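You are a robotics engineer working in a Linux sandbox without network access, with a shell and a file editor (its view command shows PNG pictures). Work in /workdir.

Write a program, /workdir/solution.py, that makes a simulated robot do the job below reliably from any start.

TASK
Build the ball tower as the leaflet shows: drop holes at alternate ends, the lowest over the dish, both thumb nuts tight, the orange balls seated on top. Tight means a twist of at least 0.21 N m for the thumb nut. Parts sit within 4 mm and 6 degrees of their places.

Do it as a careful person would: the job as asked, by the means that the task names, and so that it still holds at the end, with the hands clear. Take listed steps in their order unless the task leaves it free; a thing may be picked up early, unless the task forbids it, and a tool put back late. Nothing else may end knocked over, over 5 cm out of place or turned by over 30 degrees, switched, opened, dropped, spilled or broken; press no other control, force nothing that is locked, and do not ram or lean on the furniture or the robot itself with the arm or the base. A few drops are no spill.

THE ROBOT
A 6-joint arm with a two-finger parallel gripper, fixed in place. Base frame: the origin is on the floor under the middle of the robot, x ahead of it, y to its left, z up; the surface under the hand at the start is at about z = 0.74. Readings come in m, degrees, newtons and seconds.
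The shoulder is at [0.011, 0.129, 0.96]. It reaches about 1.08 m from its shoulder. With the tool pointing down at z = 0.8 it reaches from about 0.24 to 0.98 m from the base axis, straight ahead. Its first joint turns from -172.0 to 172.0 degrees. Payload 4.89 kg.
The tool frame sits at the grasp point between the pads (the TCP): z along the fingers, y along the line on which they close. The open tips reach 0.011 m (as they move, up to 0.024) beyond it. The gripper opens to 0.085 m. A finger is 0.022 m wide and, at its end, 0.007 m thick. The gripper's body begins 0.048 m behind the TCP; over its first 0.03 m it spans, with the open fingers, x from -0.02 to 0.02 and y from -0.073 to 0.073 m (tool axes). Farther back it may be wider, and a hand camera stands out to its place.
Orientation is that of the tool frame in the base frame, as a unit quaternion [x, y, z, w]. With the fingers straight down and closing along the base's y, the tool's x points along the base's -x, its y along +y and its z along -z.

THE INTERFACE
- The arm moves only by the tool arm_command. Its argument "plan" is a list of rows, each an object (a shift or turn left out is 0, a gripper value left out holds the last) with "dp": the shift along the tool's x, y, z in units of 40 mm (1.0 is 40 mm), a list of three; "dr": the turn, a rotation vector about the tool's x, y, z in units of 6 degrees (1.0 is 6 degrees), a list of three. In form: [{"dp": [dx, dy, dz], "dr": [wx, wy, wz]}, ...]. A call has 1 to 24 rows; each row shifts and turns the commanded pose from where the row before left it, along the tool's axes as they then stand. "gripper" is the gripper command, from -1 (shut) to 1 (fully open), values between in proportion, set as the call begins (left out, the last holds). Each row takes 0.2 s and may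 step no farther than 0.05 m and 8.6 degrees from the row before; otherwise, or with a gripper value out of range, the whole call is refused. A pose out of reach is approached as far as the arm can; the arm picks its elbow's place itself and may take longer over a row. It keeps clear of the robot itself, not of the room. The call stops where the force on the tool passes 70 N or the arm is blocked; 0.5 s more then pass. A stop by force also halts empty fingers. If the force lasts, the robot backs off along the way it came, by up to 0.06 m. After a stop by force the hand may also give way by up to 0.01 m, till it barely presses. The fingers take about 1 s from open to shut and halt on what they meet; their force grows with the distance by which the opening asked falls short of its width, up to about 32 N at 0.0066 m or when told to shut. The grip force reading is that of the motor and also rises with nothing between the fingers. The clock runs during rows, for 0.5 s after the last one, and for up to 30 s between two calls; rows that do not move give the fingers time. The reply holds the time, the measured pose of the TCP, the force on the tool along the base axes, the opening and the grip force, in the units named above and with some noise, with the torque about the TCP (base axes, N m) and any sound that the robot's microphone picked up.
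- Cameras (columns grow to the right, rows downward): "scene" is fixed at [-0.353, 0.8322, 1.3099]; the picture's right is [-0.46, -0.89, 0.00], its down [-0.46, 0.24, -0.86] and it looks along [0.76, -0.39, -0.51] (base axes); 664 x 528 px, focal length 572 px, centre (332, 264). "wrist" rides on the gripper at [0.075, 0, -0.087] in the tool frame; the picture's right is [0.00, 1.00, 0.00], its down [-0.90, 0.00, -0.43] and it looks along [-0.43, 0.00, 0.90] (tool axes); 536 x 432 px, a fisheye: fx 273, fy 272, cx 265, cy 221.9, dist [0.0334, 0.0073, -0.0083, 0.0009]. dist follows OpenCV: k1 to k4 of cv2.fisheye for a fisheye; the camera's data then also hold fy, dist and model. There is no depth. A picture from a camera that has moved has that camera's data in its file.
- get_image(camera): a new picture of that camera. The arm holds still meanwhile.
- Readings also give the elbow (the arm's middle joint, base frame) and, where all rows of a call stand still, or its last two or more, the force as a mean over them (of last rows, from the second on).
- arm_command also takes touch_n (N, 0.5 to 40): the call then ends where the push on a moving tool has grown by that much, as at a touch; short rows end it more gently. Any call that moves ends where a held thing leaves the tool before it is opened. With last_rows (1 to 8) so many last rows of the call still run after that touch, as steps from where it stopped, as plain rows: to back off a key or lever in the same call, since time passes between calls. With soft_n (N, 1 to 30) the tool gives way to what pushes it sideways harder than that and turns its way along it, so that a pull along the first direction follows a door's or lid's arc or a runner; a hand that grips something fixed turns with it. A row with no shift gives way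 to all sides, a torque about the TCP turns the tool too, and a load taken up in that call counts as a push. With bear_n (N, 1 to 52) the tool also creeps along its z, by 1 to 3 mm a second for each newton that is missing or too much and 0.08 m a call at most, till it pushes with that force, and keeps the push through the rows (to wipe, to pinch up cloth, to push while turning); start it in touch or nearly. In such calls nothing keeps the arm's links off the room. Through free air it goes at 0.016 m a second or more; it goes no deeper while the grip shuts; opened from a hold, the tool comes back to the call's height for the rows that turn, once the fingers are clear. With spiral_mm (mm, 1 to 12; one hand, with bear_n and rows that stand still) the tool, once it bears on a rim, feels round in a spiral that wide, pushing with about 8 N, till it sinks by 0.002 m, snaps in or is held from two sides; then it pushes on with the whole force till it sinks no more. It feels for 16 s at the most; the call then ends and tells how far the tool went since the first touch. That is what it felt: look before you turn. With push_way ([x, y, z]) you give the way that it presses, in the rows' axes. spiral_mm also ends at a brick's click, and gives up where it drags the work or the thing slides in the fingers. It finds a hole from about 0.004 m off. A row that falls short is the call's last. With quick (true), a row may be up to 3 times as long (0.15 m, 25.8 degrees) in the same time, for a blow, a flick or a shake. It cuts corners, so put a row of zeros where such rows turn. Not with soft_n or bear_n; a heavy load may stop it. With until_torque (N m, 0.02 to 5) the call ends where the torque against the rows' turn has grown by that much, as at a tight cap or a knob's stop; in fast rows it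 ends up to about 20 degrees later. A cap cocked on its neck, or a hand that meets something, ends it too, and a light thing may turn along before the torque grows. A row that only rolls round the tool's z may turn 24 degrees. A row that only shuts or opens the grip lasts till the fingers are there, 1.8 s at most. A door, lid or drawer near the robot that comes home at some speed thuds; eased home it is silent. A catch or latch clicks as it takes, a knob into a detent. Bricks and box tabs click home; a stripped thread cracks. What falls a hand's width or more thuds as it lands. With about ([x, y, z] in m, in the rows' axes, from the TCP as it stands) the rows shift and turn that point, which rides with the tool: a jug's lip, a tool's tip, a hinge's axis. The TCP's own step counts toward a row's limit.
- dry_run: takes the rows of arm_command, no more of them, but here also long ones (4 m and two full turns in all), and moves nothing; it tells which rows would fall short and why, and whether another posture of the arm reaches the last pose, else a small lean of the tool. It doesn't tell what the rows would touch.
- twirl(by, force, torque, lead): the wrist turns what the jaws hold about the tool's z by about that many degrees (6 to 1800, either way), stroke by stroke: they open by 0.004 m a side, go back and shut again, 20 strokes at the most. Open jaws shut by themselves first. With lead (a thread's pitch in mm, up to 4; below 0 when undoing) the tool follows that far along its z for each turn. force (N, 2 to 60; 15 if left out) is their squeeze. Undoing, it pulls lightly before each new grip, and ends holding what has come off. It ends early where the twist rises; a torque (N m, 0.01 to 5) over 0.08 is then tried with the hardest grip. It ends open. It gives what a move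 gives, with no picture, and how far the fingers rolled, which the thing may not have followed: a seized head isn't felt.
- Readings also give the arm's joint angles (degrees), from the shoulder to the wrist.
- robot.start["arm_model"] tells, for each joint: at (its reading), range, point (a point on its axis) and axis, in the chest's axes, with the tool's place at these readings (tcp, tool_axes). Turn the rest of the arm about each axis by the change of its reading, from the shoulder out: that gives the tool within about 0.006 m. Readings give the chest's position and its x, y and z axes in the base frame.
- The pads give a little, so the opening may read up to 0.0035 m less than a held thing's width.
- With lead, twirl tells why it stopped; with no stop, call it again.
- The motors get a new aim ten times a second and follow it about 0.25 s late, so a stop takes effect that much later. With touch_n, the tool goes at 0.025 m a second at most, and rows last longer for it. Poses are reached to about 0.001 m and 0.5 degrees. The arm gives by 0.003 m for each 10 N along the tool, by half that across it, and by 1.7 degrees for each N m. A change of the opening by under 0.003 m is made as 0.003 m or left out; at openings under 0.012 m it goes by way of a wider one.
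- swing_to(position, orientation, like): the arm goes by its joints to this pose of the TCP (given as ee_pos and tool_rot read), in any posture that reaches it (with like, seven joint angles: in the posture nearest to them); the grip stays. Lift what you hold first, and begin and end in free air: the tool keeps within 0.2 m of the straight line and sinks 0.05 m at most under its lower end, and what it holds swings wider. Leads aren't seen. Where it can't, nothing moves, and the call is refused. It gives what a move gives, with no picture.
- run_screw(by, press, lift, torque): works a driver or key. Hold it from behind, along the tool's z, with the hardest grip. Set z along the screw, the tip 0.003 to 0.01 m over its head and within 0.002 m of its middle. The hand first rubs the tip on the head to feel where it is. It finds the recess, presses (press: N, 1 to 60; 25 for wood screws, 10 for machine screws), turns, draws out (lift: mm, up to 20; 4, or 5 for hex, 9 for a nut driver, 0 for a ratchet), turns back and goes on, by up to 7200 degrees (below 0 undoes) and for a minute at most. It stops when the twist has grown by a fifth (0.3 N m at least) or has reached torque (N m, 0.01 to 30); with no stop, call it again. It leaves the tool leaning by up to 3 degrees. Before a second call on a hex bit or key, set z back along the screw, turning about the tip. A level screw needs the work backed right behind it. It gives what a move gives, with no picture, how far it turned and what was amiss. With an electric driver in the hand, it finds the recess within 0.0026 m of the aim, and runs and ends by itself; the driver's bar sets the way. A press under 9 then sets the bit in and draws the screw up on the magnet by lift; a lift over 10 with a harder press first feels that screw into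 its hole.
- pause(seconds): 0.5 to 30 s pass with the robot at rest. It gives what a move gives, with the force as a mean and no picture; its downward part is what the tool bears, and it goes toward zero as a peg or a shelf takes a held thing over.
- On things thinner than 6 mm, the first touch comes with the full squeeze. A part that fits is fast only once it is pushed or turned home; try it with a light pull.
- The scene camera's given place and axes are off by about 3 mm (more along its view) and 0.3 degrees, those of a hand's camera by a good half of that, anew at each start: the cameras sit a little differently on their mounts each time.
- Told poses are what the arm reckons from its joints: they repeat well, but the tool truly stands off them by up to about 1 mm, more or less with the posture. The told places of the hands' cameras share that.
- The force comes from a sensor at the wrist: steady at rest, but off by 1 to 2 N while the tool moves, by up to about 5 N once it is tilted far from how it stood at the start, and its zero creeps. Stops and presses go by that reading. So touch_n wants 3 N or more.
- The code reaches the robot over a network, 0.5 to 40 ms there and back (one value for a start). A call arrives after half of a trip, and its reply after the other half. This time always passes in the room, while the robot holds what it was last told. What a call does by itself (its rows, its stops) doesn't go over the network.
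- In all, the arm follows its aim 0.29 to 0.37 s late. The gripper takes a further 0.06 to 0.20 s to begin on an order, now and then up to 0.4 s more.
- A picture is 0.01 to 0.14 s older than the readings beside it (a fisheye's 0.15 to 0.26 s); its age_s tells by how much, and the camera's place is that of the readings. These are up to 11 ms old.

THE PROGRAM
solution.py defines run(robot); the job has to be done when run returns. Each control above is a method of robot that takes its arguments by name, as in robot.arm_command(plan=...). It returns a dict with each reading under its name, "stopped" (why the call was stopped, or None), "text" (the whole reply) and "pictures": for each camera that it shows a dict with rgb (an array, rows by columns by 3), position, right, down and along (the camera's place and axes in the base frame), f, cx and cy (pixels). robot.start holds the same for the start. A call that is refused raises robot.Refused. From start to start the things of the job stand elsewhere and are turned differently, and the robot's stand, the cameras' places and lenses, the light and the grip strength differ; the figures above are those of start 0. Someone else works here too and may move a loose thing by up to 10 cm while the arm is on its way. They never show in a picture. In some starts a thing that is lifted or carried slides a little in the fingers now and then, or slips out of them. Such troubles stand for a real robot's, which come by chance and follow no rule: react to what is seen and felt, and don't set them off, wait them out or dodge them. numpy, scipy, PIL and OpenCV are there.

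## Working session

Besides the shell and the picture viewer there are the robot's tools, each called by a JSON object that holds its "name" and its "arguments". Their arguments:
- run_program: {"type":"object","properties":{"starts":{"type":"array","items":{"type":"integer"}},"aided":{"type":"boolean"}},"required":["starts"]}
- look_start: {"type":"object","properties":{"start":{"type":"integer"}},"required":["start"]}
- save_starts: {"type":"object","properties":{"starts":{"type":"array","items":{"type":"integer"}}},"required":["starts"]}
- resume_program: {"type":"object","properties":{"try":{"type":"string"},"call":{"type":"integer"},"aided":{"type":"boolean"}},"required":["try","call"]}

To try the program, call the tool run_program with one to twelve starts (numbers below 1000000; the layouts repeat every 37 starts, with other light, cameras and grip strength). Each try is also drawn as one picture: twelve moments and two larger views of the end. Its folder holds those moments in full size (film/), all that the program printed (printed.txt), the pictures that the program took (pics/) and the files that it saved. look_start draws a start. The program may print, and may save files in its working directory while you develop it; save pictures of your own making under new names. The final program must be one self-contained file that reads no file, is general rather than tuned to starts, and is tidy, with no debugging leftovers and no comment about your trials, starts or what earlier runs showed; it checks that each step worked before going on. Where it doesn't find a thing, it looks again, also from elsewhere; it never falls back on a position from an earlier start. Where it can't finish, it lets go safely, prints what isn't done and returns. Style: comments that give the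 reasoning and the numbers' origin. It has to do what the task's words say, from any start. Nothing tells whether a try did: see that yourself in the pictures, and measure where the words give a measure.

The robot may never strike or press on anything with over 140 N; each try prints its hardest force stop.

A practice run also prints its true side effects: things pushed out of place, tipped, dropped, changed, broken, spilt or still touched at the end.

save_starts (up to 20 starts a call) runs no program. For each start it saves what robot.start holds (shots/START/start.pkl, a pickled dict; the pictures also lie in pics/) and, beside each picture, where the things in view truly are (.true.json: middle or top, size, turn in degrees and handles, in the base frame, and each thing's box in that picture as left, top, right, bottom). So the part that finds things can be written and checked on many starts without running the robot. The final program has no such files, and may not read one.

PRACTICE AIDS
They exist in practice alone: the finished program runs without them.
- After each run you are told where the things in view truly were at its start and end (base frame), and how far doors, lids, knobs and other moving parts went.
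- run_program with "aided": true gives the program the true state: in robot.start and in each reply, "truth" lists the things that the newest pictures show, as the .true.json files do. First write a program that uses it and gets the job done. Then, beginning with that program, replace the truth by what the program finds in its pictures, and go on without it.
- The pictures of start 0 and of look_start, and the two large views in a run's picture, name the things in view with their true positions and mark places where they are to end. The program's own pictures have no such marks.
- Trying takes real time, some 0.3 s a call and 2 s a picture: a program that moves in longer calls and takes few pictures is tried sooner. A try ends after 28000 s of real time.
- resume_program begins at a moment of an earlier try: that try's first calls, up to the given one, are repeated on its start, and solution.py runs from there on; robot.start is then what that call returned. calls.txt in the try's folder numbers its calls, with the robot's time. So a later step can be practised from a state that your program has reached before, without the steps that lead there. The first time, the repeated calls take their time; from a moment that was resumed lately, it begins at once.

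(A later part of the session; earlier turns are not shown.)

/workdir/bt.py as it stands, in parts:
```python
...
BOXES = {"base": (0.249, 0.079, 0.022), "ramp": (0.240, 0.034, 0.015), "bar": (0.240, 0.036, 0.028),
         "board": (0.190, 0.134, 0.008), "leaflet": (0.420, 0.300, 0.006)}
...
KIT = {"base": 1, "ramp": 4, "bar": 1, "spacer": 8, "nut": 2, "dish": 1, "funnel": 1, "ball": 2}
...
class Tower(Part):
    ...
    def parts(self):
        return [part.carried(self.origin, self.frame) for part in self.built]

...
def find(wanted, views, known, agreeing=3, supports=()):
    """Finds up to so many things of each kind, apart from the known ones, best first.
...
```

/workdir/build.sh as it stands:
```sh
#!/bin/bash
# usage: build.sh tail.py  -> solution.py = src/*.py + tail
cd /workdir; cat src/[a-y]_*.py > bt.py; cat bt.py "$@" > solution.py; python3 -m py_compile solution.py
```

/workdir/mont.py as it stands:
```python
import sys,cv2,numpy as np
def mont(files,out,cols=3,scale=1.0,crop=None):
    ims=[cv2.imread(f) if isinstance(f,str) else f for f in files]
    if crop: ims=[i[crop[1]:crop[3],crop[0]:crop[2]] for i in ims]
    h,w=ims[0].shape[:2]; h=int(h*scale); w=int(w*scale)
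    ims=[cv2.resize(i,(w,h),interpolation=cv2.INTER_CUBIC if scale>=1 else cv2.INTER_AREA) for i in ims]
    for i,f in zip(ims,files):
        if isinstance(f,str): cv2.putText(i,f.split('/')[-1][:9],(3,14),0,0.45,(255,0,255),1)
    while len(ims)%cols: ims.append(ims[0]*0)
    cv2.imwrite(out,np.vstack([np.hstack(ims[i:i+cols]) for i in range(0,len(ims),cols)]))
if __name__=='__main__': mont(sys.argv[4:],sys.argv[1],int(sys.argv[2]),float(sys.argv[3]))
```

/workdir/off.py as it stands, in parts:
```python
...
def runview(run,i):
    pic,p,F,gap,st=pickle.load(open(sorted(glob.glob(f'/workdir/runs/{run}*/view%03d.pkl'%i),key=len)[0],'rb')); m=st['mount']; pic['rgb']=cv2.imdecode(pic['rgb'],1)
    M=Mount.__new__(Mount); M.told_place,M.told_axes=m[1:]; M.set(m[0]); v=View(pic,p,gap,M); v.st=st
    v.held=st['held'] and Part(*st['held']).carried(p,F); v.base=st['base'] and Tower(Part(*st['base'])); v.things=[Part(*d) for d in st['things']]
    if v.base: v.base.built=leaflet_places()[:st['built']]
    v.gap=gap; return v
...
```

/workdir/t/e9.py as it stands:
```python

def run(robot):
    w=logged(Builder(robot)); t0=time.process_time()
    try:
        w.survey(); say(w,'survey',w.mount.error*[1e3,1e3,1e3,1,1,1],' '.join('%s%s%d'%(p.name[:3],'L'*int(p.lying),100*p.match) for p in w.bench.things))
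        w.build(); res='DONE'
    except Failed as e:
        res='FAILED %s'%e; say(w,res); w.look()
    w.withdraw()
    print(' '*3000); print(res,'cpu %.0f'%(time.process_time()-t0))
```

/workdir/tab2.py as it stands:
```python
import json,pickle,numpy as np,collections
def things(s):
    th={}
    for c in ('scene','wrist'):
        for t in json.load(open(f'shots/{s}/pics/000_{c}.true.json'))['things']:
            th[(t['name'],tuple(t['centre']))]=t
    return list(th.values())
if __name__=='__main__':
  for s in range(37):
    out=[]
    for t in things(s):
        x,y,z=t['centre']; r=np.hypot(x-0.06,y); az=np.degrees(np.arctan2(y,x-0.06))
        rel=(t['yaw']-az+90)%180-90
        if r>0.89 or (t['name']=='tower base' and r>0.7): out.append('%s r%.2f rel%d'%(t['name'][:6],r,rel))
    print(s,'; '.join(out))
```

```bash
cd /workdir && cat src/f_work.py
```

```text
# --------------------------------------------------------------------------------------
# Looking, travelling, picking up and putting down
# --------------------------------------------------------------------------------------

class Worker:
    """The arm, its camera and what is known of the bench."""

    def __init__(self, robot):
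        self.robot, self.arm = robot, Arm(robot)
        self.kin, self.bench = self.arm.kin, Bench(self.arm.kin)
        self.mount = Mount(robot.start["pictures"]["wrist"], self.arm.p, self.arm.frame)
        self.held = self.grip = None        # the part in the fingers, in the tool's frame, and how

    def look(self):
        picture = self.robot.get_image(camera="wrist")["pictures"]["wrist"]
        return View(picture, self.arm.p, self.arm.gap, self.mount)

    def bulk(self, gap):
        """Balls that cover the hand and what it holds."""
        balls = list(hand_balls(gap))
        if self.held and self.held.kind in ROUND:
            radius, height = ROUND[self.held.kind]
            balls.append([*self.held.centre, np.hypot(radius, height / 2)])
        elif self.held:
            balls += [[*self.held.at(x, 0, self.held.height / 2), 0.021] for x in np.linspace(-0.108, 0.108, 11)]
        return np.array(balls)

    def check_hold(self):
        """The pads give by up to 3.5 mm; fingers that are closer than that hold nothing."""
        if self.held and self.arm.gap < self.grip.width - 0.0045:
            name, self.held = self.held.name, None
            say(self, 'LOST at', self.arm.p, end=' ')
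            raise Mishap("the %s is not in the fingers" % name)

    def move(self, point, frame=None, **options):
        """In a straight line. False if it ended at a touch."""
        arrived = self.arm.line(point, frame, **options)
        if self.held and not arrived:
            self.arm.wait(2)
        self.check_hold()
        return arrived

    def follow(self, path, **options):
        if not self.arm.through(path, **options):
            why = self.arm.stopped
            self.arm.wait(2)
            self.check_hold()
            raise Mishap("the arm was " + why)

    def carry_low(self, point, frame):
        """Carries the held part just above the things on the table, to a pose or to a roomy place near it.

        Should it slip out there, it lands gently and the right way up.
        """
        arm, bench = self.arm, self.bench
        balls, solids, ends = self.bulk(arm.gap), bench.solids(), np.array([arm.q, self.kin.joints(point, frame)[0]])
        middle, length = frame @ self.held.centre, frame @ self.held.frame[:, 0] * (self.held.kind in BOXES)
        spots = np.vstack([bench.table_spots - middle, arm.p]) * [1, 1, 0] + arm.p[2] * UP
        under = spots + middle + np.linspace(-0.11, 0.11, 5)[:, None, None] * length
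        costs = (np.linalg.norm((spots - point)[:, :2], axis=1) + 0.2 * np.linalg.norm(spots - arm.p, axis=1)
                 + 2 * np.maximum(0, 0.04 - bench.margin(under, solids).min(0))
                 + 3 * np.maximum(0, 0.08 - bench.margin(under, [bench.base.solid()]).min(0)))
        goals = [point] * int(point[2] < TRAVEL - 0.15)
        while len(goals) < 25 and costs.min() < costs[-1] - 0.02:
            goals.append(spots[np.argmin(costs)])
            costs[:-1][np.linalg.norm(spots[:-1] - goals[-1], axis=1) < 0.035] = np.inf
        for goal in goals:
            for path in level_paths(self.kin, arm.p, arm.frame, goal, frame):
                # The clutter's height is not known for sure, so the way does not lead over it.
                points, frames = self.kin.pose(path)
                centres = points[:, None] + np.einsum("nij,mj->nmi", frames, balls[:, :3])
                room = np.min(bench.room(centres) - balls[:, 3] + np.maximum(0, centres[..., 2] - TABLE - 0.1), 1)
                if (room.min() >= min(0, room[0]) and is_clear(self.kin, path, balls, solids, ends)
                        and route(self.kin, path[-1], ends[1], balls, solids)):
                    say(self, 'low', round(1000 * np.linalg.norm(goal - arm.p)), round(1000 * np.hypot(*(goal - point)[:2])), end=' ')
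                    return self.follow(path, step=0.021 if self.held.kind == "ball" else 0.042)

    def travel(self, point, frame, gap=None, still=3):
        """To a pose by a clear way. False if there is none."""
        arm, goal = self.arm, self.kin.joints(point, frame)[0]
        if np.isnan(goal[0]):
            return False
        if self.held and arm.p[2] < TRAVEL - 0.15:
            self.carry_low(point, frame)
        stops = route(self.kin, arm.q, goal, self.bulk(max(gap or 0, arm.gap)), self.bench.solids())
        if stops is None:
            return False
        for q in stops:
            if q is goal or np.abs(q - goal).max() > 1 and np.abs(q - arm.q).max() > 1:
                self.follow(joint_line(arm.q, q), still=still * (q is goal), gap=gap)
        self.check_hold()
        return True

    def go(self, point, frame, **options):
        if not self.travel(point, frame, **options):
            raise Mishap("there is no clear way to %s" % np.round(point, 2))

    def view_from(self, point, azimuth):
        """A list with the picture from this place, or an empty one if the hand cannot get there."""
        if not self.travel(point, hand_frame(azimuth), gap=None if self.held else OPEN):
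            return []
        view = self.look()
        return [view.without(self.held.carried(view.tcp, view.frame).solid()) if self.held else view]

    def sweep(self, rings):
        """Pictures from above, on arcs round the robot that face where the scene camera is aimed."""
        scene = self.robot.start["pictures"]["scene"]
        middle = self.kin.polar(scene["position"] + scene["along"] * (0.85 - scene["position"][2]) / scene["along"][2])[1]
        return [view for radius, azimuths in rings for azimuth in middle + np.array(azimuths)
                for view in self.view_from(self.kin.at(radius, azimuth, TRAVEL), azimuth + 180)]

    def views_of_base(self):
        base = self.bench.base
        azimuths = sorted(base.yaw + np.arange(4) * 90, key=lambda a: wrap(a - 180 - self.kin.polar(base.origin)[1]))
        return [view for azimuth in azimuths
                for view in self.view_from(base.origin + 0.285 * UP - 0.02 * heading(azimuth), azimuth)]

    def views_round(self, point):
        """Three pictures of the table about a point."""
        radius, azimuth = self.kin.polar(point)
        radius = np.clip(radius, 0.42, 0.8)
        places = [(radius, azimuth - 4 / radius), (radius - 0.1, azimuth), (radius, azimuth + 4 / radius)]
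        return [view for place in places for view in self.view_from(self.kin.at(*place, TRAVEL), place[1] + 180)]

    def survey(self):
        """Finds the kit, and on the way how the camera really sits on the hand."""
        bench = self.bench
        self.move([*self.arm.p[:2], TRAVEL])
        views = []
        for rings in SWEEPS:
            views += self.sweep(rings)
            # Till the mount is known, two views do not agree, so each thing is fitted in one.
            large = find({"leaflet": 2, "base": 1, "board": 1, "ramp": 4, "bar": 1}, views, [], agreeing=1)
            if any(part.kind == "base" for part in large):
                break
        else:
            raise Failed("the tower's base is nowhere to be seen")
        bench.base = Tower(next(part for part in large if part.kind == "base"))
        bench.things = [part for part in large if part.kind != "base"]
        rolled = self.views_of_base()
        calibrate([(part, steepest(views, part.centre, 4) + steepest(rolled, part.centre, 4))
                   for part in large if part.kind != "leaflet"], self.mount)
        views += rolled
        bench.base = fit(bench.base, steepest(views, bench.base.centre, 4))
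        bench.things = find({**KIT, "base": 0, "leaflet": 2, "board": 1}, views, [bench.base])
        bench.note_clutter(views)

    def find_base(self):
        """Looks for the base where it was, else about that place, else all over the bench. Gives the pictures."""
        bench = self.bench
        views = self.views_of_base()
        for look_further in (lambda: [], lambda: self.views_round(bench.base.origin), lambda: self.sweep(SWEEPS[0])):
            views += look_further()
            for guess in [bench.base] + (find({"base": 1}, views, []) if views else []):
                tower = copy.copy(bench.base)
                tower.origin, tower.frame = guess.origin, guess.frame
                seen_in = steepest(views, tower.centre, 4)
                tower = fit(tower, seen_in) if seen_in else None
                if tower and tower.match > 0.5:
                    bench.base = tower
                    return views
        raise Failed("the tower's base is nowhere to be seen")

    def review(self, views):
        """Forgets the parts that these pictures show to be gone, and looks for all that are missing."""
        bench, base = self.bench, self.bench.base
        past_tower = [view.without(base.stack_solid()) for view in views]
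        for part in list(bench.things):
            seen_in = [view for view in steepest(past_tower, part.centre) if unit(view.eye - part.centre)[2] > 0.85]
            if part.kind in KIT and len(seen_in) == 3 and refit(part, seen_in).match < 0.35:
                say(self, 'gone', part.name, refit(part, seen_in).match)
                bench.things.remove(part)
        # What is not on the table may have fallen onto the base or onto another part.
        for on_top in (False, True) if views else ():
            known = bench.things + base.parts() + [base]
            kinds = [part.kind for part in known]
            missing = {kind: count - kinds.count(kind) for kind, count in KIT.items()
                       if count > kinds.count(kind) and (kind in ROUND or not on_top)}
            if missing:
                supports = [part for part in known if on_top and part.kind in KIT and part.kind in BOXES and not part.lying]
                found = find(missing, views if on_top else past_tower, known, supports=supports)
                # One on a rod is not loose.
                bench.things += [part for part in found if min(rod.distance(part.centre) for rod in base.solids()[:2]) > 0]
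                say(self, 'missing', missing, 'found', [(p.name, p.centre * 1000, int(p.lying), round(p.match, 2)) for p in found])

    def loose(self, name):
        """The loose parts of this name; if none is known, the bench is searched."""
        for rings in [None] + SWEEPS:
            if rings:
                self.review(self.sweep(rings))
            parts = [part for part in self.bench.things if part.name == name]
            if parts:
                return parts
        raise Failed("no %s is to be seen" % name)

    def fit_held(self, view):
        """Measures how the part sits in the fingers now: it may have slid, or swung about the pads."""
        rest = self.held.carried(view.tcp, view.frame)
        pads = view.tcp + 0.015 * view.frame[:, 2]
        scales = np.diag([0.005, 0.001, 0.0015, 1.0, 3.0, 0.5])
        freedom = np.hstack([scales[:, :3] @ view.frame.T, scales[:, 3:] @ view.frame.T])
        best = fit(rest, [view], freedom, pivot=pads)
        if best.match < 0.6:
            # A part that was gripped askew may also have turned square to the pads.
            axis, closing = rest.frame[:, 2], view.frame[:, 1]
            skew = np.degrees(np.arcsin(axis @ closing)) * unit(np.cross(closing, axis))
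            squares = (0, 1) if np.linalg.norm(skew) > 3 else (0,)
            for square, sink, swing in itertools.product(squares, (0, 0.004, 0.008, 0.013, -0.006, -0.013), (0, 6, -6, 13, -13, 21, -21)):
                guess = rest.moved(np.append(-sink * UP, swing * closing + square * skew), pads)
                other = fit(guess, [view], freedom, pivot=pads)
                best = other if other.match > best.match + 0.08 else best
        d = best.in_tool(view.tcp, view.frame)
        say(self, 'held', best.match, (d.centre - self.held.centre) * 1000, turn_between(self.held.frame, d.frame) @ self.held.frame.T, end=' ')
        self.held = best.in_tool(view.tcp, view.frame)
        return best

    def take(self, part, grip):
        """Picks a part up and lifts it clear of the table."""
        arm = self.arm
        self.go(grip.point + HOVER * UP, grip.frame, gap=grip.opening)
        views = [self.look()]
        seen = refit(grip.part, views)
        if part.lying and seen.match < 0.5:
            # Seen aslant, a lying spacer has no gleam, only a faint outline.
            seen = fit(grip.part, views)
        self.bench.things.remove(part)
        say(self, 'take', part.name, 'L' * int(part.lying), np.degrees(np.arcsin(grip.frame[2, :2])).round(), seen.match, (seen.centre - part.centre)[:2] * 1000, end=' ')
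        if seen.match < (0.2 if part.lying else 0.4):
            raise Mishap("the %s is not where it was" % part.name)
        point, frame = hand_pose(grip.held, seen)
        if not self.move(point, frame, step=0.005, touch_n=7) and arm.p[2] > point[2] + 0.002:
            self.bench.failed_grips.append(grip)
            raise Mishap("the fingers came down on something beside the %s" % part.name)
        # Asked for 10 mm less than the width, the fingers press with their full force.
        arm.wait(4, gap=max(0, grip.width - 0.01))
        self.grip, self.held = grip, seen.in_tool(arm.p, arm.frame)
        self.held.origin[1] -= self.held.at(grip.spot)[1]
        say(self, 'gap', arm.gap * 1000, arm.reply['grasp_force'], end=' ')
        self.move(point + HOVER * UP, step=0.012, still=3)
        self.fit_held(self.look())

    def let_go(self, rise):
        self.held = None
        self.arm.wait(4, gap=self.grip.opening)
        closing = self.arm.frame[:, 1]
        self.move(self.arm.p + rise * (UP - closing[2] * closing), step=0.015, still=3)

    def put_down(self, spots):
        """Stands the held part on the table, at one of these spots."""
        arm, bench = self.arm, self.bench
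        spot, _ = bench.best_pose(self.held, spots, self.grip.opening, HOVER)
        point, frame = hand_pose(self.held, spot)
        self.go(point + HOVER * UP, frame)
        self.move(point - 0.006 * UP, frame, step=0.004, touch_n=4)
        if arm.p[2] > point[2] + 0.007:
            bench.table_spots = bench.table_spots[np.linalg.norm(bench.table_spots - spot.origin, axis=1) > 0.06]
            raise Mishap("something is in the way of putting the %s down" % spot.name)
        say(self, 'put', (arm.p[2] - point[2]) * 1000)
        self.let_go(HOVER)
        bench.things.append(spot)

    def bring_near(self, parts, grip_for):
        """Stands one of these parts on a spot where grip_for finds a grip for it.

        A lying one that is too hemmed in for that is first laid on a roomier spot.
        """
        bench = self.bench
        for tilt, part in itertools.product((0, 90), parts):
            if tilt and not part.lying:
                continue
            usable = (spot for twins in itertools.islice(bench.free_spots(part, tilt), 25) for spot in twins if tilt or grip_for(spot))
            spots = [way for spot in itertools.islice(usable, 3 if part.kind in ROUND else 8) for way in turned_ways(spot)]
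            grip = spots and choose_grip(bench, part, loose_grips(part),
                                         lambda held, gap: bench.best_pose(held, spots, gap, HOVER, but=part)[1])
            if grip:
                self.take(part, grip)
                self.put_down(spots)
                return
        raise Failed("the %s lies where the hand cannot get at it" % parts[0].name)
```

```bash
cd /workdir && cat src/g_build.py src/z_run.py; cat off.py mock.py
```

```text
# --------------------------------------------------------------------------------------
# The steps of the leaflet
# --------------------------------------------------------------------------------------

def leaflet_places():
    """Where each part belongs, in the base's own frame and in the leaflet's order."""
    level = BOXES["base"][2]
    places = [Part("dish", [DROP_X, 0, level])]
    for count, name in enumerate(RAMPS):
        places += [Part("spacer", [x, 0, level]) for x in (-ROD_X, ROD_X)]
        level += ROUND["spacer"][1]
        places.append(Part("ramp", [0, 0, level], turn([0, 0, 180 * count]), name))
        level += BOXES["ramp"][2]
    places.append(Part("bar", [0, 0, level]))
    level += BOXES["bar"][2]
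    places += [Part("nut", [x, 0, level]) for x in (-ROD_X, ROD_X)]
    places += [Part("ball", [x, 0, level - 0.004]) for x in SEATS_X]
    return places + [Part("funnel", [FUNNEL_X, 0, level - 0.008])]


# How well a part's outline has to match for it to count as in its place.
SEEN = {"dish": 0.5, "spacer": 0.36, "ramp": 0.5, "bar": 0.5, "nut": 0.36, "ball": 0.4, "funnel": 0.52}


def raised(place, height):
    """The same place, with the part's underside at this height above the floor."""
    return Part(place.kind, [*place.origin[:2], height - TABLE], place.frame, place.name)


class Builder(Worker):
    """Builds the tower. Places are parts given in the base's own frame, so they follow the base."""

    def target(self, place):
        return place.carried(self.bench.base.origin, self.bench.base.frame)

    def pose(self, place, up=0.0):
        """Where the hand has to be for the held part to be so far above its place."""
        point, frame = hand_pose(self.held, self.target(place))
        return point + up * UP, frame

    def height_over(self, place):
        return self.arm.p[2] - self.pose(place)[0][2]

    def fetch(self, place, rise):
        """Takes a part for this place. Gives the place, turned to suit the arm."""
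        bench, targets = self.bench, turned_ways(self.target(place))

        def grip_for(part):
            return choose_grip(bench, part, firm_grips(part), lambda held, gap: bench.best_pose(held, targets, gap, rise)[1])

        for _ in range(4):
            parts = sorted(self.loose(place.name), key=lambda part: (part.lying, self.kin.polar(part.origin)[0]))
            # One that has fallen onto the tower would be built in under the next level.
            parts = [part for part in parts if floor_under(part.centre, [bench.base]) > TABLE] or parts
            for part in parts:
                grip = grip_for(part)
                if grip:
                    self.take(part, grip)
                    return bench.best_pose(self.held, targets, grip.opening, rise)[0].in_tool(bench.base.origin, bench.base.frame)
            self.bring_near(parts, grip_for)
        raise Failed("the %s cannot be gripped so that it can be built in" % place.name)

    def sight(self, place, up):
        """Measures the held part and the tower in the same pictures, so that the camera's errors cancel."""
        views = []
        # A long part would hide the rods, so it is held to one side of them and then to the other.
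        for aside in (0.045, -0.045) if place.kind in BOXES else (0,):
            point, frame = self.pose(place, up)
            if self.travel(point + aside * frame[:, 1], frame):
                view = self.look()
                views.append(view.without(self.fit_held(view).solid()))
        if not views:
            raise Mishap("there is no clear way to the tower with the %s" % place.name)
        base = fit(self.bench.base, views)
        say(self, 'sight', base.match, (base.origin - self.bench.base.origin)[:2] * 1000, end=' ')
        if base.match < 0.47:
            raise Mishap("the base is not where it was")
        if place.kind in ("spacer", "ramp", "bar", "nut"):
            base.rods_only = True
            base = fit(base, views, ON_TABLE * [[0.03], [0.03], [0.01]], (2.5, 1.5, 1.5))
            say(self, base.match, end=' ')
            base.rods_only = False
        self.bench.base = base

    def settle(self, point, frame):
        """Puts the hand within 0.35 mm of a pose, or as near as it will go.

        The arm steps on a grid of 1 mm and 0.5 degrees. A short detour with the tool
        turned shifts that grid, so each return ends with another error.
        """
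        arm = self.arm
        self.move(point, frame, step=0.011, still=2)
        for count in range(8):
            twist = turn_between(frame, arm.frame)[2] * (self.held.kind in BOXES)
            if np.hypot(*(arm.p - point)[:2]) + ROD_X * abs(np.radians(twist)) < 0.00035 + 0.00004 * count:
                break
            first, second = turn(3 * heading(137 * count)), turn(3 * heading(137 * count + 90))
            arm.follow([point + 0.012 * UP, point + 0.012 * UP, point + 0.003 * UP, point],
                       [first @ frame, second @ frame, frame, frame], still=2)
        self.check_hold()
        say(self, 'settle', count, (arm.p - point)[:2] * 1000, twist, end=' ')

    def wriggle(self, down):
        """Presses the part down a little while its holes are drawn round and across the rods."""
        arm, steps = self.arm, np.arange(1, 17)
        points = arm.p + 0.001 * heading(45 * steps) * (steps < 16)[:, None] - down * np.minimum(1, steps / 8)[:, None] * UP
        twists = 0.5 * np.sin(np.radians(112.5 * steps)) * (self.held.kind in BOXES)
        arm.follow(points, turn(twists[:, None] * UP) @ arm.frame, still=2)
        self.check_hold()

    def ease(self, free_force):
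        """Steps away from whatever presses on the part's side. The holes have 1 mm of play."""
        for _ in range(4):
            push = (self.arm.force - free_force) * [1, 1, 0]
            if np.linalg.norm(push) < 1.2:
                break
            self.move(self.arm.p + 0.001 * unit(push), still=3)
            say(self, 'ease', self.arm.force - free_force, end=' ')

    def lift_level(self):
        """Lifts the part 3 mm off what it has caught on, and gives the height of that.

        Caught at one end, a part swings in the fingers, so it is levelled about its higher end.
        """
        arm = self.arm
        arm.wait(2)
        held = self.fit_held(self.look())
        caught = held.at(np.copysign(ROD_X, held.frame[2, 0]) * (held.kind in BOXES), 0, 0)
        spin = turn(np.degrees(np.cross(held.frame[:, 2], UP)))
        self.move(caught + spin @ (arm.p - caught) + 0.003 * UP, spin @ arm.frame, step=0.004, still=3)
        say(self, 'level', np.degrees(np.cross(held.frame[:, 2], UP)), (caught[2] - ROD_TOP) * 1000, end=' ')
        return caught[2]

    def work_down(self, place, mouth):
        """Lowers a part to its place, and frees it where it catches. False if it will not go in."""
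        arm, seat = self.arm, self.target(place).origin[2]
        line, frame, free_force = arm.p, arm.frame, arm.force
        # Ledges are passed wriggling. Long parts always catch on the step below the thread, so it is one.
        ledges, catches = [THREAD_END] * (place.kind in BOXES), 0
        while catches < 7:
            # Rows drift by the error of the tool's axes, so the way is taken in stages of 40 mm.
            height = seat + self.height_over(place)
            ahead = [ledge + 0.002 for ledge in ledges if height - 0.04 < ledge < height - 0.001]
            goal = max(ahead + [height - 0.04, seat - 0.003])
            arrived = self.move([*line[:2], arm.p[2] + goal - height], frame, step=0.004, touch_n=6, still=3)
            say(self, '\n   down', self.height_over(place) * 1000, arm.force - free_force, arrived, end=' ')
            if self.height_over(place) < 0.003:
                return True
            if arrived and np.hypot(*(arm.force - free_force)[:2]) > 1.2:
                self.ease(free_force)
                line = arm.p
            # Under more than a light load the rods only sway along with a wriggle.
            for _ in range(2 if ahead and arrived else 0):
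                if (arm.force - free_force)[2] < 4:
                    self.wriggle(0.002)
            if not arrived or (arm.force - free_force)[2] > 4:
                catches += 1
                if self.lift_level() > mouth - 0.005:
                    if mouth in ledges:
                        break
                    ledges.append(mouth)
                self.ease(free_force)
                line, frame = arm.p, arm.frame
        return False

    def thread(self, place, mouth=ROD_TOP):
        """Brings the held part down over the rods, or into a hole whose mouth is at this height."""
        arm, over = self.arm, raised(place, mouth)
        for offset in SEARCH:
            self.sight(over, 0.034)
            point, frame = self.pose(over, 0.005)
            self.settle(point + offset, frame)
            if self.work_down(place, mouth):
                return
            self.move([*arm.p[:2], point[2] + 0.03], step=0.005)
        raise Mishap("the %s does not go in" % place.name)

    def add_threaded(self, place):
        """A spacer, ramp or bar."""
        if place.kind == "spacer":
            # The palm would meet the rod's top, so a spacer slides the rest of the way by itself.
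            place = raised(place, ROD_TOP - 0.062)
        rise = ROD_TOP - self.target(place).origin[2] + 0.025
        self.thread(self.fetch(place, rise))
        self.let_go(rise)

    def add_funnel(self, place):
        self.thread(self.fetch(place, 0.045), TABLE + self.bench.base.stack)
        self.let_go(0.045)

    def add_loose(self, place):
        """The dish or a ball: lowered till it rests."""
        rise = max(0.04, ROD_TOP + 0.02 - self.target(place).origin[2])
        place = self.fetch(place, rise)
        self.sight(place, rise)
        self.move(*self.pose(place, 0.016), step=0.005, touch_n=7, still=2)
        self.move(*self.pose(place, -0.006), step=0.002, touch_n=3.5, still=2)
        say(self, 'rest', self.height_over(place) * 1000)
        self.let_go(rise)

    def add_nut(self, place):
        """The nut slides over the rod's tip down to the thread, and is twirled from there."""
        arm = self.arm
        self.thread(self.fetch(raised(place, THREAD_START), 0.018))
        # The pads centre the nut one way; the other way it is where it was last seen in them.
        nut = Part("nut", [*(arm.p + self.held.centre[0] * arm.frame[:, 0])[:2], THREAD_START])
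        self.held = None
        arm.wait(3, gap=self.grip.opening)
        self.tighten(place, nut)

    def tighten(self, place, nut):
        """Twirls a nut that is on its rod till it is tight. The open fingers are round it or above it."""
        arm = self.arm
        # Twirling turns about the tool's axis, so that has to be the rod's.
        grip = Grip(nut, nut.origin, hand_frame(bearing(arm.frame[:, 0])), self.grip.width, 0.005, self.grip.opening)
        self.move(grip.point, grip.frame, step=0.005, touch_n=7, still=2)
        seated, rolled = grip.point[2] + self.target(place).origin[2] - nut.origin[2], 0
        # The pads slip at about 0.3 N m, so the last tries ask for little more than is needed.
        for torque in (0.26, 0.26, 0.26, 0.26, 0.225, 0.225):
            lead = np.clip((arm.p[2] - seated) * 1000 / 3, 0.01, PITCH)
            reply = arm.note(self.robot.twirl(by=1080, force=30, torque=torque, lead=float(lead)))
            rolled += reply["fingers rolled"]
            say(self, '\n  twirl', rolled, (arm.p[2] - seated) * 1000, arm.stopped, end=' ')
            if arm.stopped:
                break
        tight = "torque asked" in (arm.stopped or "")
        self.let_go(0.04)
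        if not tight:
            raise Mishap("a thumb nut does not come tight")

    def finish_nut(self, place, views):
        """Tightens a nut that these pictures show on its rod. False if there is none."""
        heights = np.linspace(self.target(place).origin[2], THREAD_START, 4)
        nut = max((self.seen_at(raised(place, height), views) for height in heights), key=lambda nut: nut.match)
        say(self, 'on rod', nut.match, nut.origin[2] * 1000)
        if nut.match < SEEN["nut"]:
            return False
        nut.origin[:2] = self.target(place).origin[:2]
        self.grip = choose_grip(self.bench, nut, firm_grips(nut), lambda held, gap: 0)
        if self.grip is None:
            raise Failed("the hand cannot get at a thumb nut on its rod")
        self.go(self.grip.point + 0.04 * UP, self.grip.frame, gap=self.grip.opening)
        self.tighten(place, nut)
        return self.is_seated(place, [self.look()])

    def seen_at(self, place, views):
        """The part of this place as the pictures show it. If it is not within 3.5 mm, it does not match."""
        target = self.target(place)
        target.shape = "nut on rod" if place.kind == "nut" else place.kind
        seen = fit(target, views)
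        say(self, '%.2f/%.1f' % (seen.match, np.linalg.norm(seen.origin - target.origin) * 1000), end=' ')
        seen.match *= np.linalg.norm(seen.origin - target.origin) < 0.0035
        return seen

    def is_seated(self, place, views):
        """Whether any of these pictures shows the part in its place."""
        say(self, '\n SEATED', place.name, end=' ')
        seated = any(self.seen_at(place, [view]).match > SEEN[place.kind] for view in views)
        say(self, '')
        return seated

    def add(self, place):
        {"spacer": self.add_threaded, "ramp": self.add_threaded, "bar": self.add_threaded,
         "nut": self.add_nut, "funnel": self.add_funnel}.get(place.kind, self.add_loose)(place)
        if not self.is_seated(place, [self.look()]):
            raise Mishap("the %s is not to be seen in its place" % place.name)

    def bring_base_in(self):
        """Nuts are twirled with the hand upright, which it cannot be beyond 0.865 m. So a base that
        stands too far off is drawn nearer, by less than the 5 cm that things may move."""
        arm, bench, base = self.arm, self.bench, self.bench.base

        def far_rod(tower):
            return max(self.kin.polar(tower.at(x, 0, 0))[0] for x in (-ROD_X, ROD_X))

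        def margin(change):
            edges = np.vstack([base.moved(t * change).at(base_outline(UP)[:, :3]) for t in (0.5, 1)])
            return bench.margin(edges, [part.solid() for part in bench.things]).min()

        if far_rod(base) < 0.866 or base.built:
            return
        azimuth = self.kin.polar(base.origin)[1]
        changes = [np.append(-pull * heading(azimuth + skew), [0, 0, spin])
                   for pull in (0.03, 0.037, 0.044) for skew in range(-40, 41, 10) for spin in range(-20, 21, 5)]
        change = min(changes, key=lambda change: far_rod(base.moved(change)) + abs(change[5]) / 1000
                     + 10 * max(0, 0.004 - margin(change)))
        say(self, 'base', change * [1000, 1000, 1, 1, 1, 1], margin(change), far_rod(base.moved(change)))
        goal = base.moved(change)
        others = [part.solid() for part in bench.things]
        grip = choose_grip(bench, base, firm_grips(base),
                           lambda held, gap: bench.trouble(*hand_poses(held, [goal]), gap, 0.12, others + goal.solids())[0])
        if grip is None:
            raise Failed("the base stands too far off, and the hand cannot get at it")
        self.go(grip.point + 0.12 * UP, grip.frame, gap=OPEN)
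        bench.base = fit(base, [self.look()])
        point, frame = hand_pose(grip.held, bench.base)
        if bench.base.match < 0.4 or not self.move(point, frame, step=0.005, touch_n=7):
            raise Mishap("the base is not where it was")
        arm.wait(4, gap=grip.width - 0.007)
        self.move(*hand_pose(grip.held, goal), step=0.004, still=2)
        arm.wait(4, gap=OPEN)
        self.move(arm.p + 0.12 * UP, step=0.015, still=3)
        bench.base = goal
        self.find_base()
        say(self, 'base', bench.base.match, (bench.base.origin - goal.origin) * 1000)

    def get_clear(self):
        """Straight up: off the rods, or away from the things on the table."""
        arm, base = self.arm, self.bench.base
        if not self.held:
            arm.wait(3, gap=max(arm.gap, self.grip.opening if self.grip else 0))
        by_tower = base and np.hypot(*(arm.p - base.origin)[:2]) < 0.14
        arm.line([*arm.p[:2], max(arm.p[2], ROD_TOP + 0.06 if by_tower else TABLE + 0.1)], step=0.01, still=2)

    def empty_hand(self):
        if self.held:
            spots = [spot for twins in itertools.islice(self.bench.free_spots(self.held), 6) for spot in twins]
            self.put_down([way for spot in spots for way in turned_ways(spot)])

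    def recover(self, place):
        """Gets the hand clear and empty and looks at the bench anew. True if the part is in place after all."""
        bench, spot = self.bench, self.arm.p
        self.get_clear()
        views = self.find_base()
        self.empty_hand()
        self.review(views + self.views_round(spot))
        bench.things = [part for part in bench.things if np.linalg.norm(part.origin - self.target(place).origin) > 0.004]
        if sum(part.kind == place.kind for part in bench.things + bench.base.built) == KIT[place.kind]:
            return False
        return self.finish_nut(place, views) if place.kind == "nut" else self.is_seated(place, views)

    def build_in(self, place):
        for attempt in range(6):
            try:
                if not (attempt and self.recover(place)):
                    self.bring_base_in()
                    self.add(place)
                self.bench.base.built.append(place)
                return
            except Mishap as mishap:
                say(self, "\nMISHAP", mishap)
        raise Failed("the %s could not be built in" % place.name)

    def missing(self):
        """The places of the leaflet that are still to be filled."""
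        built = self.bench.base.built if self.bench.base else []
        return [place for place in leaflet_places() if not any(np.allclose(place.origin, done.origin) for done in built)]

    def build(self):
        for _ in range(3):
            for place in self.missing():
                self.build_in(place)
            # What only rests on top may have been brushed off since it was put there.
            views, base = self.find_base(), self.bench.base
            base.built = [place for place in base.built if place.kind not in ("ball", "funnel") or self.is_seated(place, views)]
            if not self.missing():
                return
        raise Failed("a part does not stay on top of the tower")

    def withdraw(self):
        """Puts down what is still in the fingers, and takes the hand up and away."""
        for _ in range(3):
            try:
                self.get_clear()
                self.empty_hand()
                self.go(self.kin.at(0.45, self.kin.polar(self.arm.p)[1], TRAVEL + 0.06), self.arm.frame)
                return
            except (Failed, self.robot.Refused):
                continue


def run(robot):
    builder = Builder(robot)
    try:
        builder.survey()
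        builder.build()
        outcome = "The tower is built."
    except (Failed, robot.Refused) as reason:
        outcome = "Stopped: %s. Not built in: %s." % (reason, ", ".join(place.name for place in builder.missing()))
    builder.withdraw()
    print(outcome)
import pickle,glob
from bt import *
from tab2 import things
from mont import mont
np.set_printoptions(precision=2,suppress=True,linewidth=200)
KIND={'tow':'base','cat':'dish','met':'spacer','red':'ramp','yel':'ramp','gre':'ramp','blu':'ramp','top':'bar','ora':'ball'}
def truth_parts(s):
    out=[]
    for t in things(s%37):
        k=KIND[t['name'][:3]]; c=np.array(t['centre'])
        if t['tilt']>45: continue
        z=TABLE if t['foot_top_z'][0]<0.743 else t['foot_top_z'][0]
        out.append(Part(k,[c[0],c[1],z],turn([0,0,t['yaw']]),t['name'].split()[0] if k=='ramp' else k))
    return out
def loadviews(s,run='008'):
    log,t=pickle.load(open(f'runs/{run}_start{s}/log.pkl','rb')); mount=Mount(); V=[]
    for tag,pic,p,F,gap in log:
        v=View(pic,p,gap,mount); v.tag=tag; V.append(v)
    return V,mount,t
def draw(view,parts,k=3,box=None,mask=False):
    im=view.data['rgb'][:,:,::-1].copy()
    if mask: im[view.free==0]=im[view.free==0]//2+np.array([90,0,60],np.uint8)
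    im=cv2.resize(im,None,fx=k,fy=k,interpolation=cv2.INTER_CUBIC)
    for p in parts:
        rows=p.outline((view.eye-p.origin)@p.frame)
        for u in view.project(p.at(rows[:,:3])): cv2.circle(im,tuple(np.int32((u+.5)*k*8-4)),8,(255,255,0),-1,cv2.LINE_AA,3)
    if box is not None:
        c=(view.project(np.array(box[0]))+.5)*k; im=cv2.getRectSubPix(im,(box[1],box[2]),(float(c[0]),float(c[1])))
    return im
def near_views(part,V,maxang=40):
    out=[]
    for v in V:
        d=v.eye-part.origin
        if np.degrees(np.arctan2(np.hypot(*d[:2]),d[2]))<maxang and v.shows(v.project(part.origin)): out.append(v)
    return out
def calviews(s,tags='sb'):
    V,mount,_=loadviews(s); mount.set(pickle.load(open('/tmp/mounts.pkl','rb'))[s])
    return [v for v in V if v.tag in tags]
def fitdims(make,x0,items,scale,reaches=(4,2.5,2,1.5,1.5,1.5,1.5)):
    """make(x)-> outline fn; items: (part, views); parts refit on the table"""
    x=np.array(x0,float); parts=[Part('tmp',p.origin,p.frame) for p,_ in items]; n=len(x)
    for reach in reaches:
        N=np.eye(n+3*len(parts))*.3; R=np.zeros(len(N)); ms=[]
        for i,(p,(_,W)) in enumerate(zip(parts,items)):
            idx=np.r_[:n,n+3*i:n+3*i+3]
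            for v in W:
                def px(xx,pp):
                    return v.project(pp.at(make(xx)((v.eye-p.origin)@p.frame)[:,:3]))
                OUTLINES['tmp']=make(x); rows=make(x)((v.eye-p.origin)@p.frame)
                e=find_edges(p,v,reach)
                if not len(e[0]): continue
                sel=[np.argmin(np.linalg.norm(rows[:,:3]-q,axis=1)) for q in e[0]]
                p0=px(x,p); cols=[px(x+1e-3*scale*d,p) for d in np.eye(n)]+[px(x,p.moved(1e-3*w)) for w in ON_TABLE]
                if any(c.shape!=p0.shape for c in cols): continue
                w=edge_weights(e,reach); J=np.column_stack([np.sum((c-p0)[sel]*e[1],1)/1e-3 for c in cols])*w[:,None]; r=np.sum((p0[sel]-e[2])*e[1],1)*w
                N[np.ix_(idx,idx)]+=J.T@J; R[idx]+=J.T@r
        d=-np.linalg.solve(N,R); x+=d[:n]*scale; parts=[p.moved(d[n+3*i:n+3*i+3]@ON_TABLE) for i,p in enumerate(parts)]
    OUTLINES['tmp']=make(x)
    return x,parts,np.array([match(p,W) for p,(_,W) in zip(parts,items)])
def surveys():
    out={}
    for f in sorted(glob.glob('/workdir/runs/01[12]_start*/log.pkl')): out[int(f.split('start')[1].split('/')[0])]=f
    return out
def rawviews(f):
    log,_=pickle.load(open(f,'rb')); mount=Mount(log[0][1],log[0][2],log[0][3]); V=[]
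    for tag,pic,p,F,gap in log:
        v=View(pic,p,gap,mount); v.tag=tag; V.append(v)
    return V,mount
def report(s,F):
    T=things(s%37)
    def ok(p):
        t=min(T,key=lambda t:np.hypot(*(p.centre-t['centre'])[:2])); d=np.hypot(*(p.centre-t['centre'])[:2])
        if d>.005: return '?' if p.kind not in('board','leaflet','funnel','nut') else ''
        if p.kind in BOXES and abs(wrap(p.yaw-t['yaw']))>3 or p.kind=='ramp' and p.name not in t['name'] or p.kind in ROUND and abs(p.centre[2]-t['centre'][2])>.002: return '!'
        return ''
    return ' '.join('%s%s%s%d'%(p.name[:3],'L'*int(p.lying),ok(p),100*p.match) for p in F)
def found(f):
    mount,L=pickle.load(open(f.replace('log.pkl','found.pkl'),'rb')); F=[]
    for k,o,fr,n,m in L: F.append(Part(k,o,fr,n)); F[-1].match=m
    return mount,F

def allsurveys():
    S=surveys(); S.update({s:f'/workdir/runs/008_start{s}/log.pkl' for s in (0,5,8,9,12,13,16,30)}); return S
def survey_data(s):
    f=allsurveys()[s]; V,mount=rawviews(f); m,F=found(f); mount.set(m); return [v for v in V if v.tag in 'sb'],F
def runview(run,i):
    pic,p,F,gap,st=pickle.load(open(sorted(glob.glob(f'/workdir/runs/{run}*/view%03d.pkl'%i),key=len)[0],'rb')); m=st['mount']; pic['rgb']=cv2.imdecode(pic['rgb'],1)
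    M=Mount.__new__(Mount); M.told_place,M.told_axes=m[1:]; M.set(m[0]); v=View(pic,p,gap,M); v.st=st
    v.held=st['held'] and Part(*st['held']).carried(p,F); v.base=st['base'] and Tower(Part(*st['base'])); v.things=[Part(*d) for d in st['things']]
    if v.base: v.base.built=leaflet_places()[:st['built']]
    v.gap=gap; return v
def dots(im,view,P,k,col=(0,255,255)):
    for u in view.project(np.reshape(P,(-1,3))): cv2.circle(im,tuple(np.int32((u+.5)*k*8-4)),8,col,-1,cv2.LINE_AA,3)
def crop(im,view,P,k,w,h):
    c=(view.project(np.array(P))+.5)*k; return cv2.getRectSubPix(im,(w,h),(float(c[0]),float(c[1])))
"""Planning only: an ideal robot and ideal eyes, on saved surveys."""
import sys,time,off,bt
from off import *
class Refused(Exception): pass
class Fake:
    Refused=Refused
    def __init__(s,st):
        s.start=st; s.kin=Kinematics(st); s.p=np.array(st['ee_pos']); s.F=Rotation.from_quat(st['tool_rot']).as_matrix(); s.gap=.085; s.t=0; s.w=None; s.worst=(1,1); s.n=0; s.q=None; s.notes=[]
    def reply(s,stopped=None):
        q=s.q if s.q is not None else s.kin.joints(s.p,s.F)[0]; s.n+=1
        return {'ee_pos':s.p.copy(),'tool_rot':Rotation.from_matrix(s.F).as_quat(),'joint angles':np.insert(q,2,0),'finger_gap':max(s.gap,s.w.grip.width) if s.w.grip else s.gap,'stopped':stopped,'contact_force':[0,0,0],'torque':[0,0,0],'time_s':s.t,'fingers rolled':1080,'grasp_force':0}
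    def arm_command(s,plan,gripper=None,**k):
        if gripper is not None: s.gap=(gripper+1)/2*.085
        Q=[]
        for r in plan:
            dp=np.array(r.get('dp',[0,0,0]))*.04; dr=np.array(r.get('dr',[0,0,0]))*6
            if np.linalg.norm(dp)>.05 or np.linalg.norm(dr)>8.6: s.notes.append('REFUSED')
            s.p=s.p+s.F@dp; s.F=s.F@turn(dr); s.t+=.2; q=s.kin.joints(s.p,s.F)[0]
            if np.isnan(q[0]): s.notes.append('short@'+s.w.now)
            else: s.q=q; Q.append(q)
        s.t+=.5
        if Q:
            h,a=clearance(s.kin,np.array(Q),hand_balls(max(s.gap,s.w.grip.width if s.w.grip else 0)),s.w.bench.base.solids()[:2]+[p.solid() for p in s.w.bench.things if p.kind=='leaflet'])
            if min(h.min(),a.min())<.002: s.notes.append('near %.0f/%.0f@%s'%(h.min()*1000,a.min()*1000,s.w.now))
        return s.reply()
    def twirl(s,**k): s.t+=150; s.p=s.p-.007*UP; return s.reply('the torque asked for')
class V:
    def without(s,p): return s
    glare=None
def same(part,*a,**k):
    r=part.moved(np.zeros(6)); r.match=1; return r
def play(s,verbose=False):
    Vs,F=survey_data(s); st=pickle.load(open(f'shots/{s%37}/start.pkl','rb')); r=Fake(st); w=Builder(r); r.w=w; r.low=[]; w.now='start'
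    w.bench.base=Tower([p for p in F if p.kind=='base'][0]); w.bench.things=[p for p in F if p.kind!='base']; w.bench.note_clutter(Vs)
    def look():
        v=V(); v.tcp,v.frame=w.arm.p,w.arm.frame; return v
    w.look=look; w.find_base=lambda: w.views_of_base(); keep=bt.fit,bt.refit,bt.find; bt.fit=bt.refit=same; bt.find=lambda *a,**k:[]
    def say(w,*a,**k):
        if a[0]=='low': r.low.append(a[1:])
        if a[0] in('base','\nMISHAP'): r.notes.append(' '.join(map(str,a)))
    bt.say=say
    take=w.take; add=w.add
    def t(part,grip):
        z=grip.frame[:,2]; lean=np.degrees(np.arcsin(grip.frame[2,0])); side=np.degrees(np.arcsin(grip.frame[2,1]))
        if verbose or abs(lean)>20 or abs(side)>1 or part.lying: r.notes.append('%s%s(%.0f,%.0f%s)'%(part.name[:4],'L'*int(part.lying),lean,side,'W'*(grip.width<.01)))
        take(part,grip)
    def a(place): w.now=place.name[:4]; add(place)
    pd=w.put_down
    def p(*a): r.notes.append('down'); pd(*a)
    w.take,w.add,w.put_down=t,a,p; t0=time.time(); w.arm.line([*w.arm.p[:2],TRAVEL])
    try: w.build(); res='ok'
    except Failed as e: res='FAILED '+str(e)
    finally: bt.fit,bt.refit,bt.find=keep
    notes=[n for i,n in enumerate(r.notes) if n not in r.notes[max(0,i-1):i]]
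    print(s,'L%d'%(s%37),res,'%.0fs cpu%.0f'%(r.t,time.time()-t0),'low %d mean %d rest %d max %d'%(len(r.low),*np.mean(r.low,0),np.max(r.low,0)[1]),*notes,flush=True); return w
if __name__=='__main__':
    for s in (map(int,sys.argv[1:]) if sys.argv[1:] else sorted(allsurveys(),key=lambda s:s%37)): play(s)
```

```bash
cd /workdir && cat > t/o1.py <<'E'
import sys; sys.path.insert(0,'/workdir')
from off import *
import time
V=[runview('037_start4',i) for i in range(23,30)]
v=V[-1]; base=v.base; known=v.things+base.parts()+[base]
print([p.name for p in known])
supports=[p for p in known if p.kind in KIT and p.kind in BOXES and not p.lying]
t=time.time(); F=find({'spacer':1},V,known,supports=supports); print(time.time()-t,[(p.name,p.centre*1000,p.lying,p.match) for p in F])
print(v.st['truth'] and [(t['name'],t.get('centre') or t.get('middle')) for t in v.st['truth'] if 'spacer' in t['name']])
E
python3 t/o1.py
```

```text
['leaflet', 'board', 'yellow', 'red', 'blue', 'green', 'bar', 'funnel', 'nut', 'nut', 'ball', 'ball', 'spacer', 'spacer', 'spacer', 'spacer', 'spacer', 'spacer', 'spacer', 'dish', 'base']
1.5832502841949463 [('spacer', array([565.57, 527.74, 771.  ]), True, np.float32(1.0))]
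[('metal spacer', [0.566, 0.528, 0.769]), ('metal spacer', [0.253, 0.803, 0.752]), ('metal spacer', [0.75, 0.594, 0.752]), ('metal spacer', [0.272, 0.6, 0.752]), ('metal spacer', [0.518, 0.663, 0.752]), ('metal spacer', [0.399, 0.648, 0.76]), ('metal spacer', [0.602, 0.76, 0.752]), ('metal spacer', [0.199, 0.824, 0.752])]
```

```bash
cd /workdir && ./build.sh t/dev.py t/e9.py && rm -rf src_038 && cp -r src src_038
```

```text
(no output)
```

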